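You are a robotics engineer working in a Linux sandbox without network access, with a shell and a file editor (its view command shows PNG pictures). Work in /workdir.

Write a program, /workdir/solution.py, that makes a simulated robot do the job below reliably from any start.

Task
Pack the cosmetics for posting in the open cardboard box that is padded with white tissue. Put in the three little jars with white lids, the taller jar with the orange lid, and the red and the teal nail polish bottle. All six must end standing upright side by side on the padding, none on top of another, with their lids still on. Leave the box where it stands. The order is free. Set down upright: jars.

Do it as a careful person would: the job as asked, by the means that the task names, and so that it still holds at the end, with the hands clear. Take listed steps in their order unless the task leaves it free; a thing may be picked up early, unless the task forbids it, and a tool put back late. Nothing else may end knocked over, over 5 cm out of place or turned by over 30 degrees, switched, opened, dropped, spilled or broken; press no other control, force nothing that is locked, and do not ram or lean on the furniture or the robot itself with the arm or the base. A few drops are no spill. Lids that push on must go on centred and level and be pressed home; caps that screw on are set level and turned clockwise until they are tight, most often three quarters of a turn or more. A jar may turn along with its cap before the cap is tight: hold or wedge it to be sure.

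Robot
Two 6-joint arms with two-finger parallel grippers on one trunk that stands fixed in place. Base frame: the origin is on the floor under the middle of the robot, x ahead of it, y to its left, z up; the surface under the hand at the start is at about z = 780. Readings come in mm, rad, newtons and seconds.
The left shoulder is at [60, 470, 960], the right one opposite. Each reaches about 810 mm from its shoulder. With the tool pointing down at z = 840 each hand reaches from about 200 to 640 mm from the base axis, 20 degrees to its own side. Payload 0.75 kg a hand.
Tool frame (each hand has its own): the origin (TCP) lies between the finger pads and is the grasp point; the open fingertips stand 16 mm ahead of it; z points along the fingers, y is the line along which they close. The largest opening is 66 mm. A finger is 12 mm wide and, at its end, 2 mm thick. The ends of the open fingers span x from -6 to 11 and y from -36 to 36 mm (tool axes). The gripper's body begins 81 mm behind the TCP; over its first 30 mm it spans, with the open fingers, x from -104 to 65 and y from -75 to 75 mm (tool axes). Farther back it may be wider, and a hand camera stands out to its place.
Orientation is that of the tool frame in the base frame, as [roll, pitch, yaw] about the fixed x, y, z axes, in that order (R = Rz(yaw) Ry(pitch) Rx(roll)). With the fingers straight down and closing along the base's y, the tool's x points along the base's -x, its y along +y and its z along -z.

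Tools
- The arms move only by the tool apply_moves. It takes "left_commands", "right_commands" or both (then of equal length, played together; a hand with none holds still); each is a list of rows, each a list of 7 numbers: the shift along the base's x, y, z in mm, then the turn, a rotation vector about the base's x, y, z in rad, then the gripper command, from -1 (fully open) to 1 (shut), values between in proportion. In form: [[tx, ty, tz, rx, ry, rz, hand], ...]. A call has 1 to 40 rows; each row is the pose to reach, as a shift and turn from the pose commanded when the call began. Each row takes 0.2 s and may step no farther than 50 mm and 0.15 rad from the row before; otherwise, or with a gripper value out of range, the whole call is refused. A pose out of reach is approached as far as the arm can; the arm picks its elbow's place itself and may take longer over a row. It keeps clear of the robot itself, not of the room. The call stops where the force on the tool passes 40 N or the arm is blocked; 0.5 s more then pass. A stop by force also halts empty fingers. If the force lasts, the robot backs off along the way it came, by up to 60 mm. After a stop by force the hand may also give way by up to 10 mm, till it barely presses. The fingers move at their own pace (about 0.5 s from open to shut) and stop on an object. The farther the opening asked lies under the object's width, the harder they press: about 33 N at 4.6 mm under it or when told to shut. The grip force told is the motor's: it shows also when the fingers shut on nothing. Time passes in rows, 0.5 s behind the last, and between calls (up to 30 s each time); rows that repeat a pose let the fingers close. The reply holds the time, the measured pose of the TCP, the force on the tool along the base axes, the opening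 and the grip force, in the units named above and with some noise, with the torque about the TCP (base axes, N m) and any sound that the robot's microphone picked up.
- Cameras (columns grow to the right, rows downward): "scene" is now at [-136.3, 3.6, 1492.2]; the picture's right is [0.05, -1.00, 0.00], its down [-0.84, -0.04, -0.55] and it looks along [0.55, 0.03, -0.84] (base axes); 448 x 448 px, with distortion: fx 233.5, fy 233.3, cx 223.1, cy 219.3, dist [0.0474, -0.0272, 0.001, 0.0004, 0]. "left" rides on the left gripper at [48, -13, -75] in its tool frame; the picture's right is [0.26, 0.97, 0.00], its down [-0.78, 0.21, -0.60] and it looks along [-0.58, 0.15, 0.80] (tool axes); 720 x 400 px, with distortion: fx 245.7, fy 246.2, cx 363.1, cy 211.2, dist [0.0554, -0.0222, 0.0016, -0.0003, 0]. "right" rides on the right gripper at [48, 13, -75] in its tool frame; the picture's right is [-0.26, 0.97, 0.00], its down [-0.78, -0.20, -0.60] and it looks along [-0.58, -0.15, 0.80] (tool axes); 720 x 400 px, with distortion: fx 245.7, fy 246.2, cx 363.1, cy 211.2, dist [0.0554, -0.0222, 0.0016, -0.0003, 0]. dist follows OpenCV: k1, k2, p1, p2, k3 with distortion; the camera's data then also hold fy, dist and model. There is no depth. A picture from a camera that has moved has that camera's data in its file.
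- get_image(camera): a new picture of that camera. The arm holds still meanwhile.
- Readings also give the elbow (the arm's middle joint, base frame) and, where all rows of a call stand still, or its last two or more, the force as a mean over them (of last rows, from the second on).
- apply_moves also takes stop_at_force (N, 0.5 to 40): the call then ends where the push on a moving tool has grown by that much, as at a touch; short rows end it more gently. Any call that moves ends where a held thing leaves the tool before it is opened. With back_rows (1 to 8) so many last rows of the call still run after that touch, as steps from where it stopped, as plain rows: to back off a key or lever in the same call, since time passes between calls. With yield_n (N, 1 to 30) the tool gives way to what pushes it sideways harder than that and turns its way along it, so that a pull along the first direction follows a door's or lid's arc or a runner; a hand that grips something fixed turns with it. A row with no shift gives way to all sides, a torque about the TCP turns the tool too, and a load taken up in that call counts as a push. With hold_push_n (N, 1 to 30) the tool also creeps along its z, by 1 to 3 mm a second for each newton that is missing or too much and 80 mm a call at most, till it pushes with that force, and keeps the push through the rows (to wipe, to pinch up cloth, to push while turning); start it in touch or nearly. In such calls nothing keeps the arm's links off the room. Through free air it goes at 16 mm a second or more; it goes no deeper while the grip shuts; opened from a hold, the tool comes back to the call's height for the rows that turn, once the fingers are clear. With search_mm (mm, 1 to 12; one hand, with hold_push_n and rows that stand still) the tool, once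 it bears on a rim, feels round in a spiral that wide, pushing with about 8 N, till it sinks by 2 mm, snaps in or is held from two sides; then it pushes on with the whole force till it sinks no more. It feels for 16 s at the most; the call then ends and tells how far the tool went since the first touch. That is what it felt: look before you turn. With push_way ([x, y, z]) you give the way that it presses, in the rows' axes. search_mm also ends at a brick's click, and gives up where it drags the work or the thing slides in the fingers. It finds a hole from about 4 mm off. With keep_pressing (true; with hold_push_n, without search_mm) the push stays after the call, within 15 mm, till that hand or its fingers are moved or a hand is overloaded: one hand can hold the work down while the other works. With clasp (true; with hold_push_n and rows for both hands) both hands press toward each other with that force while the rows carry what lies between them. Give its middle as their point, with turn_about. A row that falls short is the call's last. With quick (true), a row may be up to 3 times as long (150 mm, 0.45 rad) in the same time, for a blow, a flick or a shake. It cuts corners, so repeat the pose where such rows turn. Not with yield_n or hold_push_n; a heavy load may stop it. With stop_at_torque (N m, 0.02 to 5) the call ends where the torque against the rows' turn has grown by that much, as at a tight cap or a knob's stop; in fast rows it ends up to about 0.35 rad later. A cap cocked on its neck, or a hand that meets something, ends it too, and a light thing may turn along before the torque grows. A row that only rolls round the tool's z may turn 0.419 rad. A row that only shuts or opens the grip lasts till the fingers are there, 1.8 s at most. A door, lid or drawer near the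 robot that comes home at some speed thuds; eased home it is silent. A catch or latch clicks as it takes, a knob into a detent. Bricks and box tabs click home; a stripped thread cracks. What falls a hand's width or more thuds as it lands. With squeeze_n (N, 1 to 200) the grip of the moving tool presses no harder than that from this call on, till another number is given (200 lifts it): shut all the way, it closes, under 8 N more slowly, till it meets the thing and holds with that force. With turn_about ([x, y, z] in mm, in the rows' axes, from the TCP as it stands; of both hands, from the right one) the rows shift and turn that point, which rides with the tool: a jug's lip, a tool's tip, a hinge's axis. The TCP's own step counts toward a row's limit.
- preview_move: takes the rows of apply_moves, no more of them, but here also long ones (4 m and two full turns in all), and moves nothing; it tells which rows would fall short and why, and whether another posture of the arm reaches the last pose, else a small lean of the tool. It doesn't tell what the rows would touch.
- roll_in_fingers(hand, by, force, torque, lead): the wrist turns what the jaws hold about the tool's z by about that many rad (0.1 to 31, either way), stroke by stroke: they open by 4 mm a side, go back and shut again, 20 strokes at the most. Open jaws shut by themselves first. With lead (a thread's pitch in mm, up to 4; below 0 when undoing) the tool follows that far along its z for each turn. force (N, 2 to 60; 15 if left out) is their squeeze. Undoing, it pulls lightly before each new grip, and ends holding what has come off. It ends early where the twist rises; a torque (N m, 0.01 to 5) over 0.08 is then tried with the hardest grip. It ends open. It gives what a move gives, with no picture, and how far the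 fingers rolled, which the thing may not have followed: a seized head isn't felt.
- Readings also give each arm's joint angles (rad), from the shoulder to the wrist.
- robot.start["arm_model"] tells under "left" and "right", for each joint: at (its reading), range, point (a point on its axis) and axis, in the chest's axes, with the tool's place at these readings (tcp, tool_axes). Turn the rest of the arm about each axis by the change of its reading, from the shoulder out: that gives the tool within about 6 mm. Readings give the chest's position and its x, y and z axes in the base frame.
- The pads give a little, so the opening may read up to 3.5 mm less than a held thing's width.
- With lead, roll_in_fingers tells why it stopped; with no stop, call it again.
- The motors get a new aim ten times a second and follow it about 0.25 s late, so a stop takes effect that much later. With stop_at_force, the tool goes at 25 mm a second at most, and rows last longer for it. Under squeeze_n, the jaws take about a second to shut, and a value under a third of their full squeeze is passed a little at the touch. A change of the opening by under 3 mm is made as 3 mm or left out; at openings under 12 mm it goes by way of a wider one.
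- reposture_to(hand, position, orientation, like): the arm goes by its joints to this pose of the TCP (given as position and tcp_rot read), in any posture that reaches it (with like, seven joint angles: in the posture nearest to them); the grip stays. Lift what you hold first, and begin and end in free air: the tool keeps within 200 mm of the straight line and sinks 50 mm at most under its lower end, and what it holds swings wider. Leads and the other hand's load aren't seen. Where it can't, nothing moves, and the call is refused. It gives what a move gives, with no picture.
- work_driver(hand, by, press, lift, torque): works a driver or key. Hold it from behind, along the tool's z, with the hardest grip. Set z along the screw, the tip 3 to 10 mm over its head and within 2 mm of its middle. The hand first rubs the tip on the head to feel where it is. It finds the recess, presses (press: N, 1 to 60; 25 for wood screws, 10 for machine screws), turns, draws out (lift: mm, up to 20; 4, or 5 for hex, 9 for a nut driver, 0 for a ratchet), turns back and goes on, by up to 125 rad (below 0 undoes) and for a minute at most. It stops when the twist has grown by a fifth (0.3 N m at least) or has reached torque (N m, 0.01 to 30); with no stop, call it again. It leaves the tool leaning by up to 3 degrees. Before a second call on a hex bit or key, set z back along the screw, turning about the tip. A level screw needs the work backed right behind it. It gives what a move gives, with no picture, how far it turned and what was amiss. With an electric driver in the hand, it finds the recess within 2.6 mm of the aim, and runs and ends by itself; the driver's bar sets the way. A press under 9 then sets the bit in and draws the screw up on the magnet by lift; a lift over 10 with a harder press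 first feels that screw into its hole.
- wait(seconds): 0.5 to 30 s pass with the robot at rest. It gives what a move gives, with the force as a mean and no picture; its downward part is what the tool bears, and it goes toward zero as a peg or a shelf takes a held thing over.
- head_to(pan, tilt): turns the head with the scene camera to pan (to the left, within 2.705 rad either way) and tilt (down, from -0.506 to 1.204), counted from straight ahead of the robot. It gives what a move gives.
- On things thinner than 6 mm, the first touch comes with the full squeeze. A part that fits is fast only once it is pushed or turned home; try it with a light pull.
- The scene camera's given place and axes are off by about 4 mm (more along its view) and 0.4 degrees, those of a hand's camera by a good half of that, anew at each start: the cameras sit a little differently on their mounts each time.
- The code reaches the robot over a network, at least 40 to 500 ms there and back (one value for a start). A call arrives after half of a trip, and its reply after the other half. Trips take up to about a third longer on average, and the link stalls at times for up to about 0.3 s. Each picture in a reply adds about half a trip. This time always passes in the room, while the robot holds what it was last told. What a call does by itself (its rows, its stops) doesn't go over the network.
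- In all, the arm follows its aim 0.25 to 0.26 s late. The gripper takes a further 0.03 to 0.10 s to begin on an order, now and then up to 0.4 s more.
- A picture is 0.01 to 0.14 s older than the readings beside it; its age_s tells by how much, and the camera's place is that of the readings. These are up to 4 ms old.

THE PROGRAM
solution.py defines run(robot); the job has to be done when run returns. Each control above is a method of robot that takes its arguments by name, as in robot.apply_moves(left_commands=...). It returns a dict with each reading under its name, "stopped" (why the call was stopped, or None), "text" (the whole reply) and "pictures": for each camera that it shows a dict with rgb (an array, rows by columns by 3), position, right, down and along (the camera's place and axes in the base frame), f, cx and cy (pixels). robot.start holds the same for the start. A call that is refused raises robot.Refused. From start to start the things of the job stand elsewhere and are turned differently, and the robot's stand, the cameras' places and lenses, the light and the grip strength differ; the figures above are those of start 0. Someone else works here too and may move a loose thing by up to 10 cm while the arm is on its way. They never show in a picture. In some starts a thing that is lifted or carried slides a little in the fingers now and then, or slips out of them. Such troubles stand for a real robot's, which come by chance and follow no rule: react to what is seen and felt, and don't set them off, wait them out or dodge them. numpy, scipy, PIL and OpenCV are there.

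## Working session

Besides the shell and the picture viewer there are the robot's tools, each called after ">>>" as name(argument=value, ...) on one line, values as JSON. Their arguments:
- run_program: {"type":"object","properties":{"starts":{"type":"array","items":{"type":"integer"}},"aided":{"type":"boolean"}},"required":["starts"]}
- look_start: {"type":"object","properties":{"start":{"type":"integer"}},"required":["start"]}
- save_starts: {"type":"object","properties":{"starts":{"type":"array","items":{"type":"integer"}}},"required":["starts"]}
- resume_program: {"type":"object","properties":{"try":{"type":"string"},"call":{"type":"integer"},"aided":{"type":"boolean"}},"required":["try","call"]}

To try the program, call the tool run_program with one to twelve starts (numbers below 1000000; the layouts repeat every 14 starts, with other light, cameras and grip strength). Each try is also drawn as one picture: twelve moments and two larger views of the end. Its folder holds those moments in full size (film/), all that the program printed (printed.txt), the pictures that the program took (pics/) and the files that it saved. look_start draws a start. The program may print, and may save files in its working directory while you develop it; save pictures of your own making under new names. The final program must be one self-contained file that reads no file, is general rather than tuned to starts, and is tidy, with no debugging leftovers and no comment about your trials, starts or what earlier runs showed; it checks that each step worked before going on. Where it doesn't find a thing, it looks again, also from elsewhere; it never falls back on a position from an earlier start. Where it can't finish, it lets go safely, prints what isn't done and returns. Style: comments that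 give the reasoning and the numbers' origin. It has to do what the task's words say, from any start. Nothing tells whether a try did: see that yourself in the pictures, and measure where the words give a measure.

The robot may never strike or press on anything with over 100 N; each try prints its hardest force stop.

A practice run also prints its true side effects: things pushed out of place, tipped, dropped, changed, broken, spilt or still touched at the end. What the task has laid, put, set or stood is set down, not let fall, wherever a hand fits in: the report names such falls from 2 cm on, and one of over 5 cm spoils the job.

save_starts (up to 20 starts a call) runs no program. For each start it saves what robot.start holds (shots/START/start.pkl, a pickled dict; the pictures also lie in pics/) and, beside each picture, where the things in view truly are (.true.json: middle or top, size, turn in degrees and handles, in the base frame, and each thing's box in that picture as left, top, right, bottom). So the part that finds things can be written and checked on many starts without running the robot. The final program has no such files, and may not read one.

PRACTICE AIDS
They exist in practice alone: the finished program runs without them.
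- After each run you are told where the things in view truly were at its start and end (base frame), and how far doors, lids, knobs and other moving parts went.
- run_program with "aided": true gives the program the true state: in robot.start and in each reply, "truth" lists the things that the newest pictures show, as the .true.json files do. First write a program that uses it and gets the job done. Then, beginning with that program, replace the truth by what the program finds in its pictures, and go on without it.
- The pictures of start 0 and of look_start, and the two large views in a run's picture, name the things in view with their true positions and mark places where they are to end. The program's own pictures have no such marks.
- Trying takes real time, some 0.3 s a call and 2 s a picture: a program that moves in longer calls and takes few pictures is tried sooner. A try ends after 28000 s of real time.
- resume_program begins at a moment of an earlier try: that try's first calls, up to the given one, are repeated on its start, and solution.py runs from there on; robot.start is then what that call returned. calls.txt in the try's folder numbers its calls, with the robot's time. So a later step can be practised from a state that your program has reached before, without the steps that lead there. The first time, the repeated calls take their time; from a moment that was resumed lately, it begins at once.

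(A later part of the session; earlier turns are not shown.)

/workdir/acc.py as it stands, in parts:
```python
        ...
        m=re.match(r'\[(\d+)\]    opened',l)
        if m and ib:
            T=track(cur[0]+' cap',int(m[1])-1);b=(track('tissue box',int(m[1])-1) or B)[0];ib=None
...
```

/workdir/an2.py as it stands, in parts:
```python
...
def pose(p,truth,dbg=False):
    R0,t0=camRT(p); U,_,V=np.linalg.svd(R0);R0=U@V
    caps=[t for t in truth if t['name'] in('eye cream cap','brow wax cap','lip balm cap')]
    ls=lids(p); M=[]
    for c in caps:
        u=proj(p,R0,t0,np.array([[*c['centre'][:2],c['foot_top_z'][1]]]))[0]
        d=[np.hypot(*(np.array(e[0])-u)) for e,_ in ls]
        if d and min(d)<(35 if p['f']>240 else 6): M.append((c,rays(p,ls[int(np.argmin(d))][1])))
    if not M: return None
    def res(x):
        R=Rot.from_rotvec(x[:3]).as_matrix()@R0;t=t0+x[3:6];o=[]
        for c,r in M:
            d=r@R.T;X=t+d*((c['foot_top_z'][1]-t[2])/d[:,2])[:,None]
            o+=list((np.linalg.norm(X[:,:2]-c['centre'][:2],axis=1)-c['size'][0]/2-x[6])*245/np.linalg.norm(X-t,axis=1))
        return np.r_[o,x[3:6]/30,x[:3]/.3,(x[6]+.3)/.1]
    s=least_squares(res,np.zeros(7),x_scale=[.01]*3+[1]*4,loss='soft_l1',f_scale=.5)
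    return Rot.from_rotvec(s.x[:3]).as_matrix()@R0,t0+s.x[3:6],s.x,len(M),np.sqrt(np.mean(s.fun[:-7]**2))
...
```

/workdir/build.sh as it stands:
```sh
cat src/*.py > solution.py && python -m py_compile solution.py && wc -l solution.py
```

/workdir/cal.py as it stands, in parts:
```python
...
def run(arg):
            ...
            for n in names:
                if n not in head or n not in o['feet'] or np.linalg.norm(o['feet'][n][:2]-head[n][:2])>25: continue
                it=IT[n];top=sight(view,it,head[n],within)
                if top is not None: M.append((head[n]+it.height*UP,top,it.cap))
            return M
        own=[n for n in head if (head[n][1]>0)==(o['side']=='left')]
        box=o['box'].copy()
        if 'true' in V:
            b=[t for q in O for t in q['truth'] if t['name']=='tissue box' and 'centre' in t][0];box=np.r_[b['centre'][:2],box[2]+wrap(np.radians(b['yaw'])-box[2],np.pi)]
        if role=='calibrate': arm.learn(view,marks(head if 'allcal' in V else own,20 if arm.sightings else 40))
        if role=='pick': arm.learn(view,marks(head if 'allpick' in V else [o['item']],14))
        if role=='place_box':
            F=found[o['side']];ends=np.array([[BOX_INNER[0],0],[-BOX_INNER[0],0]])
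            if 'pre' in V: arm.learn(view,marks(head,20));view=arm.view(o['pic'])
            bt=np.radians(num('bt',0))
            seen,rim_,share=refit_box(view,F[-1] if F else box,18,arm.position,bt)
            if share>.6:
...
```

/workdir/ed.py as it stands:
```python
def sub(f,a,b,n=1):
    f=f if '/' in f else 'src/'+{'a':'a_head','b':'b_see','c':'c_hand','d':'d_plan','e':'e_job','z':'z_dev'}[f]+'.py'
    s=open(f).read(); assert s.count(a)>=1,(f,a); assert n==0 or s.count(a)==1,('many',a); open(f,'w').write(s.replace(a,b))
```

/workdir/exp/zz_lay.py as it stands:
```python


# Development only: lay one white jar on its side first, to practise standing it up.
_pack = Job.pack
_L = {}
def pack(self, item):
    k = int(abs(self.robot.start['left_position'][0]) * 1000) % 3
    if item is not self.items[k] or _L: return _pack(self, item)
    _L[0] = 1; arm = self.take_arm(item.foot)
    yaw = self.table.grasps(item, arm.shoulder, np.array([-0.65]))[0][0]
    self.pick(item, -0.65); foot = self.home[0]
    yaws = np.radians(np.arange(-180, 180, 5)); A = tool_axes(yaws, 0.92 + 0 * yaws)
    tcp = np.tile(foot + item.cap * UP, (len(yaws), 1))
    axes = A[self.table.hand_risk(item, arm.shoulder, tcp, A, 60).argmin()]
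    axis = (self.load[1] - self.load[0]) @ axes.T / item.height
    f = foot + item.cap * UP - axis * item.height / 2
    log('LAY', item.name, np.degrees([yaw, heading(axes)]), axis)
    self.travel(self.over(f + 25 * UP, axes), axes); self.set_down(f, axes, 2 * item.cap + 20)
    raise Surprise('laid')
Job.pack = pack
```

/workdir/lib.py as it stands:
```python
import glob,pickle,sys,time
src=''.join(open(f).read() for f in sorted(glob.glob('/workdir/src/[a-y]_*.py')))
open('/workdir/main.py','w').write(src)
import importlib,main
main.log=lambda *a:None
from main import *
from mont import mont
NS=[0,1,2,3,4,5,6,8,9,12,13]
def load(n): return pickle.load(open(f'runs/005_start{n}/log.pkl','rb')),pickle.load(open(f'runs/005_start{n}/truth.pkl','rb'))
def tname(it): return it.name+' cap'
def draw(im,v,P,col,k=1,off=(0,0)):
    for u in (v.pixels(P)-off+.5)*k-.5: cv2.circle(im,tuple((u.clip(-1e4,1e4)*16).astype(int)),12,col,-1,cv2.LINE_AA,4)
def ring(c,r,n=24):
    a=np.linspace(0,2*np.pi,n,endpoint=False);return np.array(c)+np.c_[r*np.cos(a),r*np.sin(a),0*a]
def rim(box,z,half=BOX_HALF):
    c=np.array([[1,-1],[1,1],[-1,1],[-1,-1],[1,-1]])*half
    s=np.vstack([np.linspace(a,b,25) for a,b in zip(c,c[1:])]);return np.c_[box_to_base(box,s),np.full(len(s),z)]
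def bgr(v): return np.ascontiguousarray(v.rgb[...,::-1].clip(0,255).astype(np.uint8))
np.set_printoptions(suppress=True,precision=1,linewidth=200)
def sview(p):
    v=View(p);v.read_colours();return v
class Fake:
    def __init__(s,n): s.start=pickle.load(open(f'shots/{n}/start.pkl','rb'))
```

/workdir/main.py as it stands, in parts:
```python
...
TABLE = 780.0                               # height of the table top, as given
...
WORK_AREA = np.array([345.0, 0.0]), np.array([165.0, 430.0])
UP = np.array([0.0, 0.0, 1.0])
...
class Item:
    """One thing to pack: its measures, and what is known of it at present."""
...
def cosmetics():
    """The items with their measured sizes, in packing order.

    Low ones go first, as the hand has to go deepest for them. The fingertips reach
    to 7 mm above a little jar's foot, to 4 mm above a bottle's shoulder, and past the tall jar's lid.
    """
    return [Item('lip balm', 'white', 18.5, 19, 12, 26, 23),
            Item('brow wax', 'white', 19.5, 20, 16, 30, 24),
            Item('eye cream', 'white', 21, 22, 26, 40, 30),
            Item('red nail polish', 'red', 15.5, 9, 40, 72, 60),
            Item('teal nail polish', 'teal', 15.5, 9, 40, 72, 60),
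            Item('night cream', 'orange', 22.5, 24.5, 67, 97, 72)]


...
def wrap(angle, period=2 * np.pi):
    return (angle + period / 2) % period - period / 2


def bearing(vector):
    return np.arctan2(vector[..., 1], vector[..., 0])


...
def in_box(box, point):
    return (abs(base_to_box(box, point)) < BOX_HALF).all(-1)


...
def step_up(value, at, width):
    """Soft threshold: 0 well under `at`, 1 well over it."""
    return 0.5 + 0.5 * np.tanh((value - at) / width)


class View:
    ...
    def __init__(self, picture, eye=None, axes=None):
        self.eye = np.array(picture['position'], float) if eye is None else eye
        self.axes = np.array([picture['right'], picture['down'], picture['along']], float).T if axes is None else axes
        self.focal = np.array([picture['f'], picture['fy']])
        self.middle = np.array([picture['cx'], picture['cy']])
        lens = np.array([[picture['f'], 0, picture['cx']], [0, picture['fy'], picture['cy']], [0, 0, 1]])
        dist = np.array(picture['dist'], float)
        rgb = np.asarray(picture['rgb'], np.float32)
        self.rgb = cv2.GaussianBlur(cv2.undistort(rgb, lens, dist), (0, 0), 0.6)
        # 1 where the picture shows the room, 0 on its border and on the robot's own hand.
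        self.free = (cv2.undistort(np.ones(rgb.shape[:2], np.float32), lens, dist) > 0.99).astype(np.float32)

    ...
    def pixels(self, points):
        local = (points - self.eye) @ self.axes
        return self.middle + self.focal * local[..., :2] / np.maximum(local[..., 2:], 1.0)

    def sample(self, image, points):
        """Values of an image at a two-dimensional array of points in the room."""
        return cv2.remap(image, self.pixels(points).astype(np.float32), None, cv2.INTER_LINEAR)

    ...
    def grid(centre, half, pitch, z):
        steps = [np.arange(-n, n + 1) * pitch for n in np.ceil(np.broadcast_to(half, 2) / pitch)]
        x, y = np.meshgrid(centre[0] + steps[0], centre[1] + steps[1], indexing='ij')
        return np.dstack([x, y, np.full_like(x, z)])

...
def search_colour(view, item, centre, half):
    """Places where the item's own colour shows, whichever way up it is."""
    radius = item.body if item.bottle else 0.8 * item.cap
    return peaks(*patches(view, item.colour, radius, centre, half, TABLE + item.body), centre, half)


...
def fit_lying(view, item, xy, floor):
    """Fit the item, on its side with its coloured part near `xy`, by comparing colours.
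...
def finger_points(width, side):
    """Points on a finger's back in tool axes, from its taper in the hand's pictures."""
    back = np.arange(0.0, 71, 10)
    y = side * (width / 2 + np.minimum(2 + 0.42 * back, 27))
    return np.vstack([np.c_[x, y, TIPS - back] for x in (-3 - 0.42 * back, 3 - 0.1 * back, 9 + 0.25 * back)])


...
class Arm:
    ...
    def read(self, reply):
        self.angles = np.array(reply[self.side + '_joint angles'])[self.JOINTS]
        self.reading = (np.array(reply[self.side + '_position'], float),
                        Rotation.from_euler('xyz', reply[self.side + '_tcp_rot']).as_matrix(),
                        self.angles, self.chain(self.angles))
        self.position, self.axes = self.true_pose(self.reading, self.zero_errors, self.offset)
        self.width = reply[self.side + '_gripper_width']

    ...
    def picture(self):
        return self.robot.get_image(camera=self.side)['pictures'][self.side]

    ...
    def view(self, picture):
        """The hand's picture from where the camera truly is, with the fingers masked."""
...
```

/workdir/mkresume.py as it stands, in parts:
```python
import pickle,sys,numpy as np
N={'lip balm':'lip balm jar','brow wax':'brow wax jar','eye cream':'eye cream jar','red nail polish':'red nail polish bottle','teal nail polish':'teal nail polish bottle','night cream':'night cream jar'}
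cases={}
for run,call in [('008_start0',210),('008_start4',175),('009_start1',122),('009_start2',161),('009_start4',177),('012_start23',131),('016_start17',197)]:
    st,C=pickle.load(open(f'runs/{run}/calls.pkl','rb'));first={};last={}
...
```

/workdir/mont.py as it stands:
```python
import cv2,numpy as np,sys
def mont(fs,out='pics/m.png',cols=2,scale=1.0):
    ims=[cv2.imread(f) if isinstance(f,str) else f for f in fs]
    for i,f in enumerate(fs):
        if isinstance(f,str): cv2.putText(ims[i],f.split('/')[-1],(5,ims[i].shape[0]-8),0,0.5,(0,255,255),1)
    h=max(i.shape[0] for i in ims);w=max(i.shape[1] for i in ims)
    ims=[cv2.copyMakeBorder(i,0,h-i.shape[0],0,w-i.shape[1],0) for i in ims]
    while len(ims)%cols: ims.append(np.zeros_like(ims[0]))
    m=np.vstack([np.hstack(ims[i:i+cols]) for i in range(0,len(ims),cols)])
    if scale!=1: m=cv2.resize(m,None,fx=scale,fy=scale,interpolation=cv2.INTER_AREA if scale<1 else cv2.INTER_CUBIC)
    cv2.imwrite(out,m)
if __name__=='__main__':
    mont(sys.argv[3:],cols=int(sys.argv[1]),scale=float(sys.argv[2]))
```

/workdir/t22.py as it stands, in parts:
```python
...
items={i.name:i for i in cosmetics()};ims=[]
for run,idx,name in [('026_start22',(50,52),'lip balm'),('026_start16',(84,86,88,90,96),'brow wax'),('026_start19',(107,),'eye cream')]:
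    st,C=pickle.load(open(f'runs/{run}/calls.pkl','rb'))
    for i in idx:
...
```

View /workdir/pics/m.png

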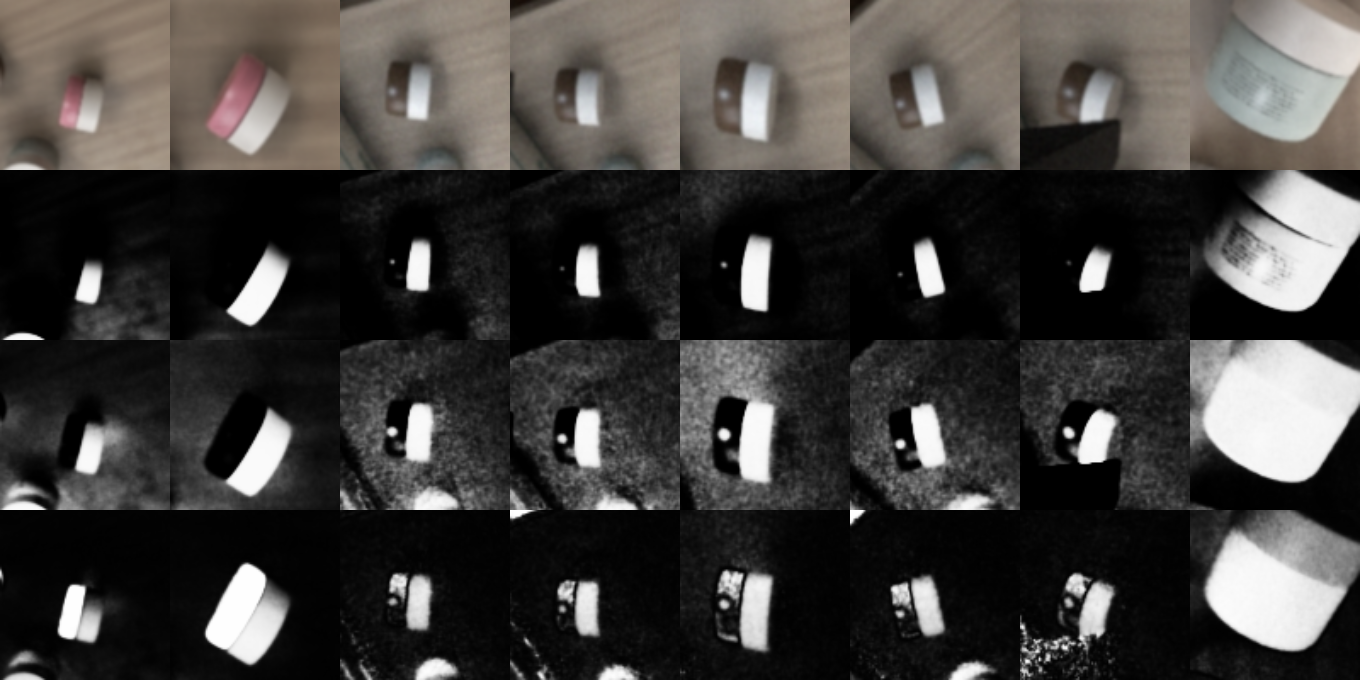

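```bash
cd /workdir && cat > t23.py <<'EOF'
from lib import *
import collections
items={i.name:i for i in cosmetics()};np.set_printoptions(precision=2)
def feats(v):
    log=np.log(v.rgb+8);grid=v.grid(*WORK_AREA,6,TABLE);seen=v.sample(log,grid)[v.sample(v.free,grid)>.99]
    wood=seen[(seen.mean(1)>np.log(70))&(seen[:,0]-seen[:,2]>.08)];wood=np.median(wood,0)
    r,g,b=(log-wood).transpose(2,0,1);return np.dstack([(r+g+b)/3,r-b,g-(r+b)/2,g-r]).astype(np.float32)
G=collections.defaultdict(list)
for run,name in [('026_start22','lip balm'),('026_start16','brow wax'),('026_start19','eye cream'),('020_start0','night cream'),('009_start2','night cream')]:
    st,C=pickle.load(open(f'runs/{run}/calls.pkl','rb'));it=items[name]
    for i,(n,k,o) in enumerate(C):
        if n!='get_image' or k['camera']=='scene': continue
        T={t['name']:t for t in o['truth']};b,c=T.get(name+' jar'),T.get(name+' cap')
        if not b or not c or b['tilt']<60: continue
        v=sview(o['pictures'][k['camera']]);a=np.subtract(c['centre'],b['centre']);a[2]=0;a=a/np.linalg.norm(a)
        px=v.pixels(np.array(b['centre'],float))
        if px[1]>200 or px[1]<20 or abs(px[0]-360)>200: continue
        F=feats(v);side=np.cross(UP,a)
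        # align by the lid's colour
        cand=search_colour(v,it,np.array(c['centre'][:2]),25)
        if not cand: continue
        f,ax,q=fit_lying(v,it,cand[0][0],TABLE)
        if ax@a<.8: print(run,i+1,'bad axis',q);continue
        side=np.cross(UP,ax)
        for part,al in (('body',it.neck/2),('cap',(it.neck+it.height)/2)):
            th=np.linspace(-.8,.8,9)[:,None,None];P=f+ax*(al+np.linspace(-3,3,3)[None,:,None])+it.body*(np.cos(th)*UP+np.sin(th)*side)
            s=v.sample(F,P).reshape(-1,4);G[name,part].append(s);print(run,i+1,part,np.median(s,0),end=' | ')
        print()
for k,s in G.items(): print(k,*np.percentile(np.vstack(s),[10,50,90],axis=0).T)
EOF
python3 t23.py; sed -n '13,32p' runs/026_start16/log.txt | cut -c1-160
```

```text
026_start22 50 body [ 0.14  0.01 -0.17 -0.17] | 026_start22 50 cap [ 0.44 -0.19 -0.    0.09] | 
026_start22 52 body [ 0.3   0.01 -0.23 -0.24] | 026_start22 52 cap [ 0.59 -0.23 -0.    0.11] | 
026_start16 84 body [-0.22 -0.01 -0.02 -0.02] | 026_start16 84 cap [ 0.56 -0.2  -0.    0.1 ] | 
026_start16 86 body [-0.32  0.01 -0.02 -0.02] | 026_start16 86 cap [ 0.56 -0.21 -0.    0.1 ] | 
026_start16 88 body [-0.45  0.09 -0.02 -0.06] | 026_start16 88 cap [ 0.54 -0.21 -0.01  0.1 ] | 
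026_start16 90 body [-0.31  0.   -0.02 -0.03] | 026_start16 90 cap [ 0.52 -0.2  -0.01  0.09] | 
026_start16 92 body [-0.42  0.09 -0.02 -0.06] | 026_start16 92 cap [ 0.57 -0.21 -0.01  0.1 ] | 
026_start16 94 body [-0.42  0.   -0.02 -0.03] | 026_start16 94 cap [ 0.39 -0.2  -0.01  0.09] | 
026_start16 96 body [-0.48  0.07 -0.01 -0.05] | 026_start16 96 cap [ 0.35 -0.2  -0.01  0.09] | 
026_start16 105 body [-0.56  0.11 -0.02 -0.08] | 026_start16 105 cap [ 0.54 -0.21 -0.01  0.09] | 
026_start16 117 body [-0.27  0.01 -0.02 -0.02] | 026_start16 117 cap [ 0.57 -0.2  -0.    0.1 ] | 
026_start16 119 body [-0.4   0.08 -0.02 -0.05] | 026_start16 119 cap [ 0.51 -0.19 -0.01  0.09] | 
026_start16 121 body [-0.48  0.08 -0.02 -0.05] | 026_start16 121 cap [ 0.56 -0.21 -0.    0.1 ] | 
026_start16 123 body [-0.25 -0.03 -0.02 -0.01] | 026_start16 123 cap [ 0.47 -0.2  -0.    0.09] | 
026_start16 125 body [-0.45  0.07 -0.01 -0.05] | 026_start16 125 cap [ 0.55 -0.21 -0.    0.1 ] | 
026_start16 127 body [-0.41  0.04 -0.02 -0.03] | 026_start16 127 cap [ 0.43 -0.19 -0.    0.09] | 
026_start16 129 body [-0.48  0.07 -0.01 -0.04] | 026_start16 129 cap [ 0.2  -0.18 -0.01  0.08] | 
026_start16 141 bad axis -0.0238761268556118
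026_start16 172 body [-0.5   0.1  -0.02 -0.07] | 026_start16 172 cap [ 0.57 -0.21 -0.01  0.09] | 
026_start19 107 bad axis -0.08699847012758255
026_start19 118 bad axis -0.13042280077934265
026_start19 128 bad axis -0.1317015290260315
026_start19 139 bad axis -0.08955889195203781
026_start19 149 bad axis -0.08837194740772247
026_start19 160 bad axis -0.0922023132443428
026_start19 170 bad axis -0.11810623854398727
020_start0 2 body [ 0.13 -0.28  0.01  0.15] | 020_start0 2 cap [-0.1   0.95 -0.01 -0.46] | 
020_start0 13 body [ 0.27 -0.31  0.01  0.17] | 020_start0 13 cap [-0.2   1.07  0.02 -0.51] | 
020_start0 15 body [ 0.25 -0.33  0.02  0.18] | 020_start0 15 cap [-0.32  1.06 -0.   -0.54] | 
('lip balm', 'body') [-0.08  0.24  0.38] [-0.04  0.01  0.09] [-0.26 -0.21 -0.06] [-0.3  -0.21 -0.06]
('lip balm', 'cap') [0.13 0.51 0.64] [-0.24 -0.21 -0.08] [-0.01 -0.    0.  ] [0.04 0.11 0.12]
('brow wax', 'body') [-0.83 -0.41 -0.09] [-0.07  0.04  0.17] [-0.03 -0.02  0.  ] [-0.1  -0.04  0.02]
('brow wax', 'cap') [0.16 0.51 0.61] [-0.22 -0.2  -0.15] [-0.01 -0.01  0.  ] [0.06 0.1  0.11]
('night cream', 'body') [0.1  0.24 0.32] [-0.33 -0.31 -0.27] [0.   0.01 0.02] [0.14 0.17 0.19]
('night cream', 'cap') [-0.39 -0.19  0.07] [0.63 1.05 1.19] [-0.07 -0.    0.05] [-0.56 -0.51 -0.36]
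[12]    box [-1.5 -4.3 -6.7 -3.3  0.   0.6] 0.80
[14]    box [-1.7 -0.3 -6.7 -0.4  0.5  0.2] 0.96
[14] calib box left [-2.3 -4.5]
[14]    plan risk 1.80
[14] lip balm [ 52.5  23.4 -89.2  -5.5]
[17]    sight lip balm [-2.   1.8 -3.4] 1.00 0.95
[17]    top [-1.1  1.1 -2.9]
[24]    pos err [-1.  -0.1  0.4]
[26]    width 35.90
[28]    in hand [ 0.4  2.9 -0.3] 0.76 width 35.90 [0.76, 0.76, 0.45, 0.46]
[30]    in hand [ 2.6  0.3 -1.7] 0.64 width 35.90 [0.64, 0.64, 0.53, 0.38]
[30]    box [ 2.2  0.3  1.3  0.7 -1.2 -0.3] 0.95
[42]    touch True [ 0.7 -1.  -1.3]
[42]    before [423.7 146.7 805. ]
[44]    opened [-0.7  0.5] 804.40 53.00
[45]    up [-1.4  1.9]
[46]    up [0.2 0.2]
[47]    up [ 3.4 -2. ]
[52]    sight brow wax [-7.4 -0.2 -5.1] 0.96 0.97
[52]    top [-3.2 -0.7 -3.6]
```

```bash
cd /workdir && cat > t24.py <<'EOF'
exec(open('t23.py').read().split('G=coll')[0])
st,C=pickle.load(open('runs/026_start19/calls.pkl','rb'));ims=[]
for i,(n,k,o) in enumerate(C):
    if n!='get_image' or k['camera']=='scene': continue
    T={t['name']:t for t in o['truth']};b=T.get('eye cream jar') or T.get('eye cream cap')
    if not b or b['tilt']<60: continue
    v=sview(o['pictures'][k['camera']]);u=v.pixels(np.array(b['centre'],float)).astype(int)
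    if u[1]>230 or u[1]<0 or abs(u[0]-360)>330: continue
    F=feats(v);x=np.clip(u[0]-60,0,600);y=np.clip(u[1]-60,0,280);f=F[y:y+120,x:x+120]
    m=(f[...,0]>.1)&(f[...,1]<-.12);mint=m&(f[...,2]>.03);lid=m&(f[...,2]<.015)
    print(i+1,'mint',np.percentile(f[mint],[10,50,90],axis=0).T.ravel() if mint.sum() else 0,'lid',np.median(f[lid],0) if lid.sum() else 0)
    ims.append(np.vstack([bgr(v)[y:y+120,x:x+120],np.repeat((128+f[...,2:3]*1500).clip(0,255).astype(np.uint8),3,2),np.repeat((128+f[...,3:4]*500).clip(0,255).astype(np.uint8),3,2)]))
mont([cv2.resize(a,None,fx=1.4,fy=1.4) for a in ims[-8:]],cols=8)
EOF
python3 t24.py
```

```text
107 mint [ 0.12  0.21  0.31 -0.26 -0.25 -0.23  0.03  0.03  0.04  0.15  0.16  0.16] lid [ 0.42 -0.16 -0.01  0.07]
118 mint [ 0.11  0.2   0.29 -0.26 -0.25 -0.24  0.03  0.03  0.04  0.15  0.16  0.17] lid [ 0.42 -0.16 -0.01  0.07]
128 mint [ 0.13  0.25  0.41 -0.26 -0.24 -0.21  0.03  0.03  0.04  0.14  0.15  0.16] lid [ 0.43 -0.16 -0.    0.08]
139 mint [ 0.12  0.23  0.4  -0.26 -0.25 -0.22  0.03  0.03  0.04  0.14  0.16  0.17] lid [ 0.42 -0.16 -0.    0.08]
149 mint [ 0.12  0.22  0.37 -0.27 -0.25 -0.23  0.03  0.03  0.04  0.15  0.16  0.17] lid [ 0.43 -0.16 -0.01  0.08]
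160 mint [ 0.13  0.22  0.36 -0.26 -0.25 -0.23  0.03  0.03  0.04  0.15  0.16  0.17] lid [ 0.42 -0.16 -0.01  0.07]
170 mint [ 0.13  0.23  0.4  -0.26 -0.24 -0.21  0.03  0.03  0.04  0.14  0.16  0.17] lid [ 0.42 -0.16 -0.    0.08]
183 mint [ 0.12  0.13  0.28 -0.22 -0.16 -0.16  0.03  0.03  0.03  0.11  0.12  0.14] lid [ 0.41 -0.23  0.01  0.13]
187 mint [ 0.2   0.49  0.54 -0.29 -0.28 -0.2   0.03  0.03  0.04  0.13  0.17  0.19] lid [ 0.32 -0.2   0.01  0.11]
201 mint 0 lid 0
234 mint [ 0.3   0.44  0.53 -0.28 -0.27 -0.25  0.03  0.03  0.04  0.16  0.17  0.18] lid [ 0.57 -0.2   0.    0.1 ]
```

View /workdir/pics/m.png

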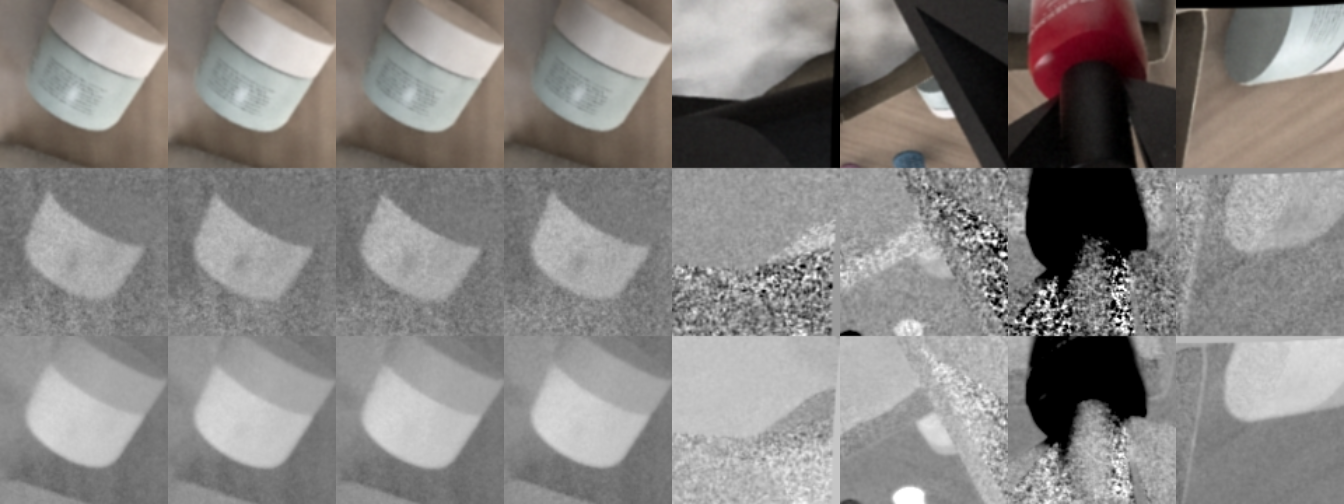

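```bash
cd /workdir && python3 - <<'EOF'
from ed import sub
sub('a', """    def __init__(self, name, colour, body, cap, neck, height, grip):
        self.name, self.colour = name, colour
""", """    def __init__(self, name, colours, body, cap, neck, height, grip):
        self.name, self.colours = name, colours      # of the body and of the lid or cap
""")
sub('a', """        self.bottle = cap < body
""", """        self.bottle = cap < body
        self.colour = colours[0 if self.bottle else 1]           # the one that it is sought by
""")
sub('a', """    return [Item('lip balm', 'white', 18.5, 19, 12, 26, 23),
            Item('brow wax', 'white', 19.5, 20, 16, 30, 24),
            Item('eye cream', 'white', 21, 22, 26, 40, 30),
            Item('red nail polish', 'red', 15.5, 9, 40, 72, 60),
            Item('teal nail polish', 'teal', 15.5, 9, 40, 72, 60),
            Item('night cream', 'orange', 22.5, 24.5, 67, 97, 72)]
""", """    return [Item('lip balm', ('pink', 'white'), 18.5, 19, 12, 26, 23),
            Item('brow wax', ('brown', 'white'), 19.5, 20, 16, 30, 24),
            Item('eye cream', ('mint', 'white'), 21, 22, 26, 40, 30),
            Item('red nail polish', ('red', 'black'), 15.5, 9, 40, 72, 60),
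            Item('teal nail polish', ('teal', 'black'), 15.5, 9, 40, 72, 60),
            Item('night cream', ('pale', 'orange'), 22.5, 24.5, 67, 97, 72)]
""")
sub('b', """            'other': step_up(np.hypot(warm, 2 * tint), 0.15, 0.06)}
""", """            'pink': step_up(-tint, 0.1, 0.04) * step_up(bright, -0.3, 0.15),
            'brown': step_up(-bright, 0.18, 0.08) * step_up(warm, -0.12, 0.05),
            'mint': neutral * step_up(tint, 0.017, 0.008)}
""")
sub('b', """    names = (item.colour, 'black') if item.bottle else ('other', item.colour)
    body, cap = (view.sample(view.colour[name], grid) for name in names)
""", """    body, cap = (view.sample(view.colour[name], grid) for name in item.colours)
    if item.colours[0] == 'mint':            # which passes for white as well
        cap = cap * (1 - body)
""")
sub('b', """    # A jar's body is only known not to be wood, which much else isn't either.
    votes = (2 * body - 1, 2 * cap - 1) if item.bottle else (0.25 * (2 * body * (1 - cap) - 1), 2 * cap - 1)
""", "")
sub('b', "np.argsort(-(on_body @ votes[0] + on_cap @ votes[1]))", "np.argsort(on_body @ (0.5 - body) + on_cap @ (0.5 - cap))")
sub('b', """    stray = (np.maximum""", """    # Shadows and glare on the wood resemble the jars' bodies, so there only the lid's colour counts.
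    stray = (np.maximum""")
sub('b', """    One that was known before counts only where it last was: from so far off a moved
    or fallen thing is easily mistaken, and the hands will look for it.
""", """    One that was known before counts only where it last was, and not once a hand has lost
    it: from so far off a moved or fallen thing is easily mistaken, and the hands will look for it.
""")
sub('b', """        item.foot = None
        nearer""", """        lost, item.foot = item.foot is None, None
        nearer""")
sub('b', "moved = item.last is not None and np.linalg.norm(feet[i, j][:2] - item.last) > 12", "moved = item.last is not None and (lost or np.linalg.norm(feet[i, j][:2] - item.last) > 12)")
EOF
cat > t25.py <<'EOF'
from lib import *
from multiprocessing import Pool
items={i.name:i for i in cosmetics()}
def pos(a):
    run,name=a;out=[]
    st,C=pickle.load(open(f'runs/{run}/calls.pkl','rb'));it=items[name]
    for i,(n,k,o) in enumerate(C):
        if n!='get_image' or k['camera']=='scene': continue
        T={t['name']:t for t in o['truth']};b,c=T.get(name+' jar'),T.get(name+' cap')
        if not b or not c or b['tilt']<60: continue
        v=sview(o['pictures'][k['camera']]);a=np.subtract(c['centre'],b['centre']);px=v.pixels(np.array(b['centre'],float))
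        if px[1]>200 or px[1]<20 or abs(px[0]-360)>250: continue
        fits=[fit_lying(v,it,xy,TABLE) for xy,_ in search_colour(v,it,np.array(c['centre'][:2]),40)[:3]]
        if not fits: out.append(f'{i+1}:none');continue
        f,ax,q=max(fits,key=lambda f:f[2]);out.append('%d:%.0f/%.2f'%(i+1,np.degrees(wrap(bearing(ax)-bearing(a))),q))
    return run,name,' '.join(out)
def neg(d):
    st,C=pickle.load(open(d+'/calls.pkl','rb'));out=[]
    P=[(i,k,o) for i,(n,k,o) in enumerate(C) if n=='get_image' and k['camera']!='scene' and o['pictures'][k['camera']]['position'][2]>990]
    for i,k,o in P[:14:2]:
        v=sview(o['pictures'][k['camera']]);T=[t for t in o['truth'] if 'centre' in t];box=[t for t in T if t['name']=='tissue box']
        for nm in ('lip balm','brow wax','eye cream','night cream'):
            it=items[nm]
            for xy,sc in search_colour(v,it,v.eye[:2],200)[:4]:
                if box and in_box(np.r_[box[0]['centre'][:2],np.radians(box[0]['yaw'])],xy): continue
                near=min(T,key=lambda t:np.linalg.norm(np.array(t['centre'][:2])-xy)) if T else None
                who=near['name'] if near and np.linalg.norm(np.array(near['centre'][:2])-xy)<45 else 'other'
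                out.append((nm,who,d,i+1,xy,fit_lying(v,it,xy,TABLE)[2]))
    return out
with Pool(2) as P:
    for r in P.map(pos,[('026_start22','lip balm'),('026_start16','brow wax'),('026_start19','eye cream'),('020_start0','night cream')]): print(*r)
    R=sum(P.map(neg,sorted(glob.glob('runs/019_start*'))),[])
for nm in ('lip balm','brow wax','eye cream','night cream'):
    r=sorted([x for x in R if x[0]==nm],key=lambda x:-x[5]);print(nm,len(r))
    for x in r[:7]: print('   ',x[1],x[2][5:],x[3],x[4],'q %.2f'%x[5])
EOF
python3 t25.py
```

```text
026_start22 lip balm 50:-13/0.61 52:-7/0.81
026_start16 brow wax 84:-3/0.69 86:-5/0.70 88:-1/0.73 90:-3/0.77 92:-2/0.80 94:-1/0.64 96:-23/0.53 105:1/0.76 107:none 117:1/0.70 119:-7/0.63 121:-3/0.75 123:-2/0.72 125:0/0.81 127:-1/0.62 129:-25/0.44 141:3/0.40 172:0/0.83 187:none 207:none 222:none 240:none 256:none 274:none
026_start19 eye cream 107:-60/0.35 118:-57/0.41 128:-39/0.38 139:-7/0.52 149:-2/0.52 160:-5/0.53 170:-12/0.51 201:none 234:-2/0.87
020_start0 night cream 2:-1/0.78 9:3/0.88 13:-2/0.92 15:-4/0.93
lip balm 121
    brow wax jar 019_start100 6 [311.1 227.1] q 0.00
    eye cream jar 019_start100 14 [388.7 227.6] q 0.00
    other 019_start100 162 [ 415.7 -141.9] q 0.00
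    eye cream jar 019_start101 6 [347.8 182.8] q 0.00
    eye cream jar 019_start101 10 [347.7 174.4] q 0.00
    eye cream jar 019_start101 14 [362.5 177.7] q 0.00
    other 019_start101 14 [222.5  85.7] q 0.00
brow wax 115
    brow wax jar 019_start100 10 [318.9 213.8] q 0.89
    brow wax jar 019_start106 10 [315.9 134. ] q 0.87
    brow wax jar 019_start102 10 [257.5 248.2] q 0.85
    brow wax jar 019_start101 10 [259.7 186.4] q 0.85
    brow wax jar 019_start107 10 [315.8 134.1] q 0.76
    other 019_start108 10 [371.2 136.9] q 0.67
    eye cream jar 019_start101 10 [347.7 174.4] q 0.59
eye cream 107
    eye cream jar 019_start100 10 [424.9 209.8] q 0.35
    nail tip stand 019_start111 14 [517.2  37.1] q 0.23
    nail kit drawer 019_start100 162 [ 413.7 -145.9] q 0.16
    other 019_start106 115 [402.4 -46.9] q 0.16
    other 019_start106 111 [ 417.6 -111.4] q 0.13
    brow wax jar 019_start103 10 [256.8 189.9] q 0.11
    brow wax jar 019_start100 10 [318.9 221.8] q 0.06
night cream 82
    night cream jar 019_start103 107 [ 303.9 -251.4] q 0.39
    night cream jar 019_start103 107 [ 293.9 -233.4] q 0.39
    other 019_start102 117 [ 358.3 -232.8] q 0.37
    night cream jar 019_start105 112 [ 323.5 -253.5] q 0.37
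    night cream jar 019_start103 107 [ 313.9 -225.4] q 0.35
    other 019_start108 6 [463.  403.2] q 0.33
    night cream jar 019_start102 117 [ 316.3 -204.8] q 0.31
```

```bash
cd /workdir && python3 t19.py | grep -v "008_start8" | awk '{print $NF}' | grep -c "<<<"; sh build.sh; cat exp/zz_lay.py >> solution.py; sed -i 's/if m and ib:/if m and ib and cur:/' acc.py
```

```text
15
1409 solution.py
```

>>> run_program(starts=[16,19,20,25], aided=true)

```text
start 16: the program ran to its end; ended at 546 s after 345 calls; force stops 0; side effects: none; picture: runs/027_start16/film.png
truly, at the start (base frame, mm): eye cream jar middle [400.0, 240.0, 798.0], turned -90.0 degrees; tissue box top [372.0, 128.0, 783.0], turned -175.0 degrees; lip balm jar middle [350.0, 310.0, 791.0], turned -90.0 degrees; red nail polish bottle middle [400.0, -120.0, 809.0], turned -90.0 degrees; teal nail polish bottle middle [310.0, -120.0, 809.0], turned -90.0 degrees; night cream jar middle [350.0, -200.0, 822.0], turned -90.0 degrees; teal nail polish cap middle [310.0, -120.0, 836.0], turned -90.0 degrees; red nail polish cap middle [400.0, -120.0, 836.0], turned -90.0 degrees; night cream cap middle [350.0, -200.0, 862.0], turned -90.0 degrees; tissue box middle [372.0, 128.0, 816.0], turned -175.0 degrees; nail tip stand middle [560.0, -35.0, 797.0], turned -90.0 degrees; nail tip stand middle [560.0, 45.0, 797.0], turned -90.0 degrees; gel pot middle [560.0, -115.0, 793.0], turned -90.0 degrees; eye cream cap middle [400.0, 240.0, 813.0], turned -90.0 degrees; brow wax cap middle [310.0, 240.0, 803.0], turned -90.0 degrees; lip balm cap middle [350.0, 310.0, 799.0], turned -90.0 degrees
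truly, at the end (base frame, mm): tissue box top [370.0, 129.0, 783.0], turned -175.0 degrees; teal nail polish bottle middle [299.0, 97.0, 812.0], turned -12.0 degrees; night cream jar middle [298.0, 141.0, 825.0], turned -122.0 degrees; night cream cap middle [298.0, 141.0, 865.0], turned -122.0 degrees; hair roller middle [545.0, 395.0, 805.0], turned -90.0 degrees; brow wax cap middle [360.0, 148.0, 806.0], turned -140.0 degrees; hair roller middle [537.0, 295.0, 805.0], turned -90.0 degrees; red nail polish cap middle [345.0, 105.0, 839.0], turned 21.0 degrees; teal nail polish cap middle [299.0, 97.0, 839.0], turned -12.0 degrees; tissue box middle [370.0, 129.0, 816.0], turned -175.0 degrees; brush soap middle [538.0, -300.0, 790.0], turned -90.0 degrees; eye cream cap middle [396.0, 103.0, 816.0], turned -96.0 degrees; hair roller middle [600.0, 345.0, 805.0], turned -90.0 degrees; straightener jaw middle [616.0, 485.0, 828.0], turned to 10.0 degrees (shut 10.0, open 0.0); hair roller middle [588.0, 235.0, 805.0], turned -90.0 degrees; rinsing bowl middle [635.0, -415.0, 825.0], turned -90.0 degrees
truly, parts that move: towel drawer slides from 0 (shut) to 328 (open) mm: 0 at the start, 0 to 0 on the way, 0 at the end; roller heater key slides from 0 (shut) to 2 (open) mm: -0 at the start, -0 to -0 on the way, -0 at the end; nail kit drawer slides from 0 (shut) to 328 (open) mm: 0 at the start, 0 to 0 on the way, 0 at the end; straightener jaw turns from 10 (shut) to 0 (open) degrees: 10 at the start, 10 to 10 on the way, 10 at the end
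Looking again: laid
Looking again: the night cream met something on its way down

start 19: the program ran to its end; ended at 561 s after 315 calls; force stops 0; side effects: none; picture: runs/027_start19/film.png
truly, at the start (base frame, mm): eye cream jar middle [350.0, 190.0, 798.0], turned -90.0 degrees; tissue box top [298.0, 19.0, 783.0], turned -117.0 degrees; brow wax jar middle [260.0, 190.0, 793.0], turned -90.0 degrees; lip balm jar middle [300.0, 260.0, 791.0], turned -90.0 degrees; red nail polish bottle middle [350.0, -170.0, 809.0], turned -90.0 degrees; teal nail polish bottle middle [260.0, -170.0, 809.0], turned -90.0 degrees; night cream jar middle [300.0, -250.0, 822.0], turned -90.0 degrees; red nail polish cap middle [350.0, -170.0, 836.0], turned -90.0 degrees; teal nail polish cap middle [260.0, -170.0, 836.0], turned -90.0 degrees; night cream cap middle [300.0, -250.0, 862.0], turned -90.0 degrees; tissue box middle [298.0, 19.0, 816.0], turned -117.0 degrees; nail tip stand middle [510.0, -85.0, 797.0], turned -90.0 degrees; gel pot middle [510.0, -165.0, 793.0], turned -90.0 degrees; nail tip stand middle [510.0, -5.0, 797.0], turned -90.0 degrees; brow wax cap middle [260.0, 190.0, 803.0], turned -90.0 degrees; eye cream cap middle [350.0, 190.0, 813.0], turned -90.0 degrees
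truly, at the end (base frame, mm): tissue box top [298.0, 19.0, 783.0], turned -117.0 degrees; red nail polish bottle middle [304.0, -22.0, 812.0], turned 13.0 degrees; teal nail polish bottle middle [277.0, -62.0, 812.0], turned -113.0 degrees; night cream jar middle [285.0, 23.0, 825.0], turned 10.0 degrees; hair roller middle [495.0, 345.0, 805.0], turned -90.0 degrees; hair roller middle [487.0, 245.0, 805.0], turned -90.0 degrees; brush soap middle [488.0, -350.0, 790.0], turned -90.0 degrees; straightener jaw middle [566.0, 435.0, 828.0], turned to 10.0 degrees (shut 10.0, open 0.0); hair roller middle [550.0, 295.0, 805.0], turned -90.0 degrees; rinsing bowl middle [585.0, -465.0, 825.0], turned -90.0 degrees; night cream cap middle [285.0, 23.0, 865.0], turned 10.0 degrees; hair roller middle [538.0, 185.0, 805.0], turned -90.0 degrees; teal nail polish cap middle [277.0, -62.0, 839.0], turned -113.0 degrees; eye cream cap middle [343.0, 44.0, 816.0], turned -24.0 degrees; heat mat middle [590.0, 435.0, 781.0], turned -90.0 degrees; hair straightener middle [593.0, 435.0, 799.0], turned -90.0 degrees
truly, parts that move: straightener jaw turns from 10 (shut) to 0 (open) degrees: 10 at the start, 10 to 10 on the way, 10 at the end; roller heater key slides from 0 (shut) to 2 (open) mm: -0 at the start, -0 to -0 on the way, -0 at the end; towel drawer slides from 0 (shut) to 328 (open) mm: 0 at the start, 0 to 0 on the way, 0 at the end; nail kit drawer slides from 0 (shut) to 328 (open) mm: 0 at the start, 0 to 0 on the way, 0 at the end; nail lamp key slides from 0 (shut) to 2 (open) mm: -0 at the start, -0 to -0 on the way, -0 at the end
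Looking again: laid

start 20: the program ran to its end; ended at 501 s after 294 calls; force stops 0; side effects: none; picture: runs/027_start20/film.png
truly, at the start (base frame, mm): eye cream jar middle [400.0, 140.0, 798.0], turned -90.0 degrees; tissue box top [371.0, -83.0, 783.0], turned -19.0 degrees; brow wax jar middle [310.0, 140.0, 793.0], turned -90.0 degrees; lip balm jar middle [350.0, 210.0, 791.0], turned -90.0 degrees; red nail polish bottle middle [400.0, -220.0, 809.0], turned -90.0 degrees; teal nail polish bottle middle [310.0, -220.0, 809.0], turned -90.0 degrees; night cream jar middle [350.0, -300.0, 822.0], turned -90.0 degrees; brow wax cap middle [310.0, 140.0, 803.0], turned -90.0 degrees; teal nail polish cap middle [310.0, -220.0, 836.0], turned -90.0 degrees; night cream cap middle [350.0, -300.0, 862.0], turned -90.0 degrees; eye cream cap middle [400.0, 140.0, 813.0], turned -90.0 degrees; red nail polish cap middle [400.0, -220.0, 836.0], turned -90.0 degrees; lip balm cap middle [350.0, 210.0, 799.0], turned -90.0 degrees; tissue box middle [371.0, -83.0, 816.0], turned -19.0 degrees; hair roller middle [537.0, 195.0, 805.0], turned -90.0 degrees; sponge middle [575.0, 40.0, 796.0]
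truly, at the end (base frame, mm): tissue box top [370.0, -82.0, 783.0], turned -19.0 degrees; red nail polish bottle middle [390.0, -60.0, 812.0], turned -59.0 degrees; night cream jar middle [411.0, -111.0, 825.0], turned -54.0 degrees; night cream cap middle [411.0, -111.0, 865.0], turned -54.0 degrees; brush soap middle [538.0, -400.0, 790.0], turned -90.0 degrees; hair roller middle [545.0, 295.0, 805.0], turned -90.0 degrees; eye cream cap middle [348.0, -99.0, 816.0], turned -175.0 degrees; hair roller middle [537.0, 195.0, 805.0], turned -90.0 degrees; straightener jaw middle [616.0, 385.0, 828.0], turned to 10.0 degrees (shut 10.0, open 0.0); red nail polish cap middle [390.0, -60.0, 839.0], turned -59.0 degrees; tissue box middle [370.0, -82.0, 816.0], turned -19.0 degrees; brow wax cap middle [297.0, -58.0, 806.0], turned -117.0 degrees; gel pot middle [560.0, -215.0, 793.0], turned -90.0 degrees; hair roller middle [600.0, 245.0, 805.0], turned -90.0 degrees; lip balm cap middle [338.0, -50.0, 802.0], turned -118.0 degrees; towel drawer middle [436.0, 402.0, 663.0], slid to 0.0 (shut 0.0, open 328.0)
truly, parts that move: straightener jaw turns from 10 (shut) to 0 (open) degrees: 10 at the start, 10 to 10 on the way, 10 at the end; towel drawer slides from 0 (shut) to 328 (open) mm: 0 at the start, 0 to 0 on the way, 0 at the end; nail kit drawer slides from 0 (shut) to 328 (open) mm: 0 at the start, 0 to 0 on the way, 0 at the end
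Looking again: laid

start 25: the program ran to its end; ended at 496 s after 301 calls; force stops 0; side effects: none; picture: runs/027_start25/film.png
truly, at the start (base frame, mm): eye cream jar middle [350.0, 190.0, 798.0], turned -90.0 degrees; tissue box top [301.0, -5.0, 783.0], turned -113.0 degrees; brow wax jar middle [260.0, 190.0, 793.0], turned -90.0 degrees; lip balm jar middle [300.0, 260.0, 791.0], turned -90.0 degrees; red nail polish bottle middle [350.0, -170.0, 809.0], turned -90.0 degrees; teal nail polish bottle middle [260.0, -170.0, 809.0], turned -90.0 degrees; night cream jar middle [300.0, -250.0, 822.0], turned -90.0 degrees; red nail polish cap middle [350.0, -170.0, 836.0], turned -90.0 degrees; teal nail polish cap middle [260.0, -170.0, 836.0], turned -90.0 degrees; night cream cap middle [300.0, -250.0, 862.0], turned -90.0 degrees; eye cream cap middle [350.0, 190.0, 813.0], turned -90.0 degrees; lip balm cap middle [300.0, 260.0, 799.0], turned -90.0 degrees; brow wax cap middle [260.0, 190.0, 803.0], turned -90.0 degrees; hair roller middle [487.0, 245.0, 805.0], turned -90.0 degrees; tissue box middle [301.0, -5.0, 816.0], turned -113.0 degrees; hair roller middle [538.0, 185.0, 805.0], turned -90.0 degrees
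truly, at the end (base frame, mm): tissue box top [301.0, -5.0, 783.0], turned -113.0 degrees; red nail polish bottle middle [348.0, 62.0, 812.0], turned -7.0 degrees; teal nail polish bottle middle [339.0, 11.0, 812.0], turned 167.0 degrees; night cream jar middle [280.0, -76.0, 825.0], turned -68.0 degrees; hair roller middle [495.0, 345.0, 805.0], turned -90.0 degrees; brush soap middle [488.0, -350.0, 790.0], turned -90.0 degrees; hair roller middle [487.0, 245.0, 805.0], turned -90.0 degrees; straightener jaw middle [566.0, 435.0, 828.0], turned to 10.0 degrees (shut 10.0, open 0.0); night cream cap middle [280.0, -76.0, 865.0], turned -68.0 degrees; hair roller middle [550.0, 295.0, 805.0], turned -90.0 degrees; red nail polish cap middle [348.0, 62.0, 839.0], turned -7.0 degrees; rinsing bowl middle [585.0, -465.0, 825.0], turned -90.0 degrees; hair roller middle [538.0, 185.0, 805.0], turned -90.0 degrees; heat mat middle [590.0, 435.0, 781.0], turned -90.0 degrees; gel pot middle [510.0, -165.0, 793.0], turned -90.0 degrees; hair straightener middle [593.0, 435.0, 799.0], turned -90.0 degrees
truly, parts that move: straightener jaw turns from 10 (shut) to 0 (open) degrees: 10 at the start, 10 to 10 on the way, 10 at the end; roller heater key slides from 0 (shut) to 2 (open) mm: -0 at the start, -0 to -0 on the way, -0 at the end; nail kit drawer slides from 0 (shut) to 328 (open) mm: 0 at the start, 0 to 0 on the way, 0 at the end
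Looking again: laid
```

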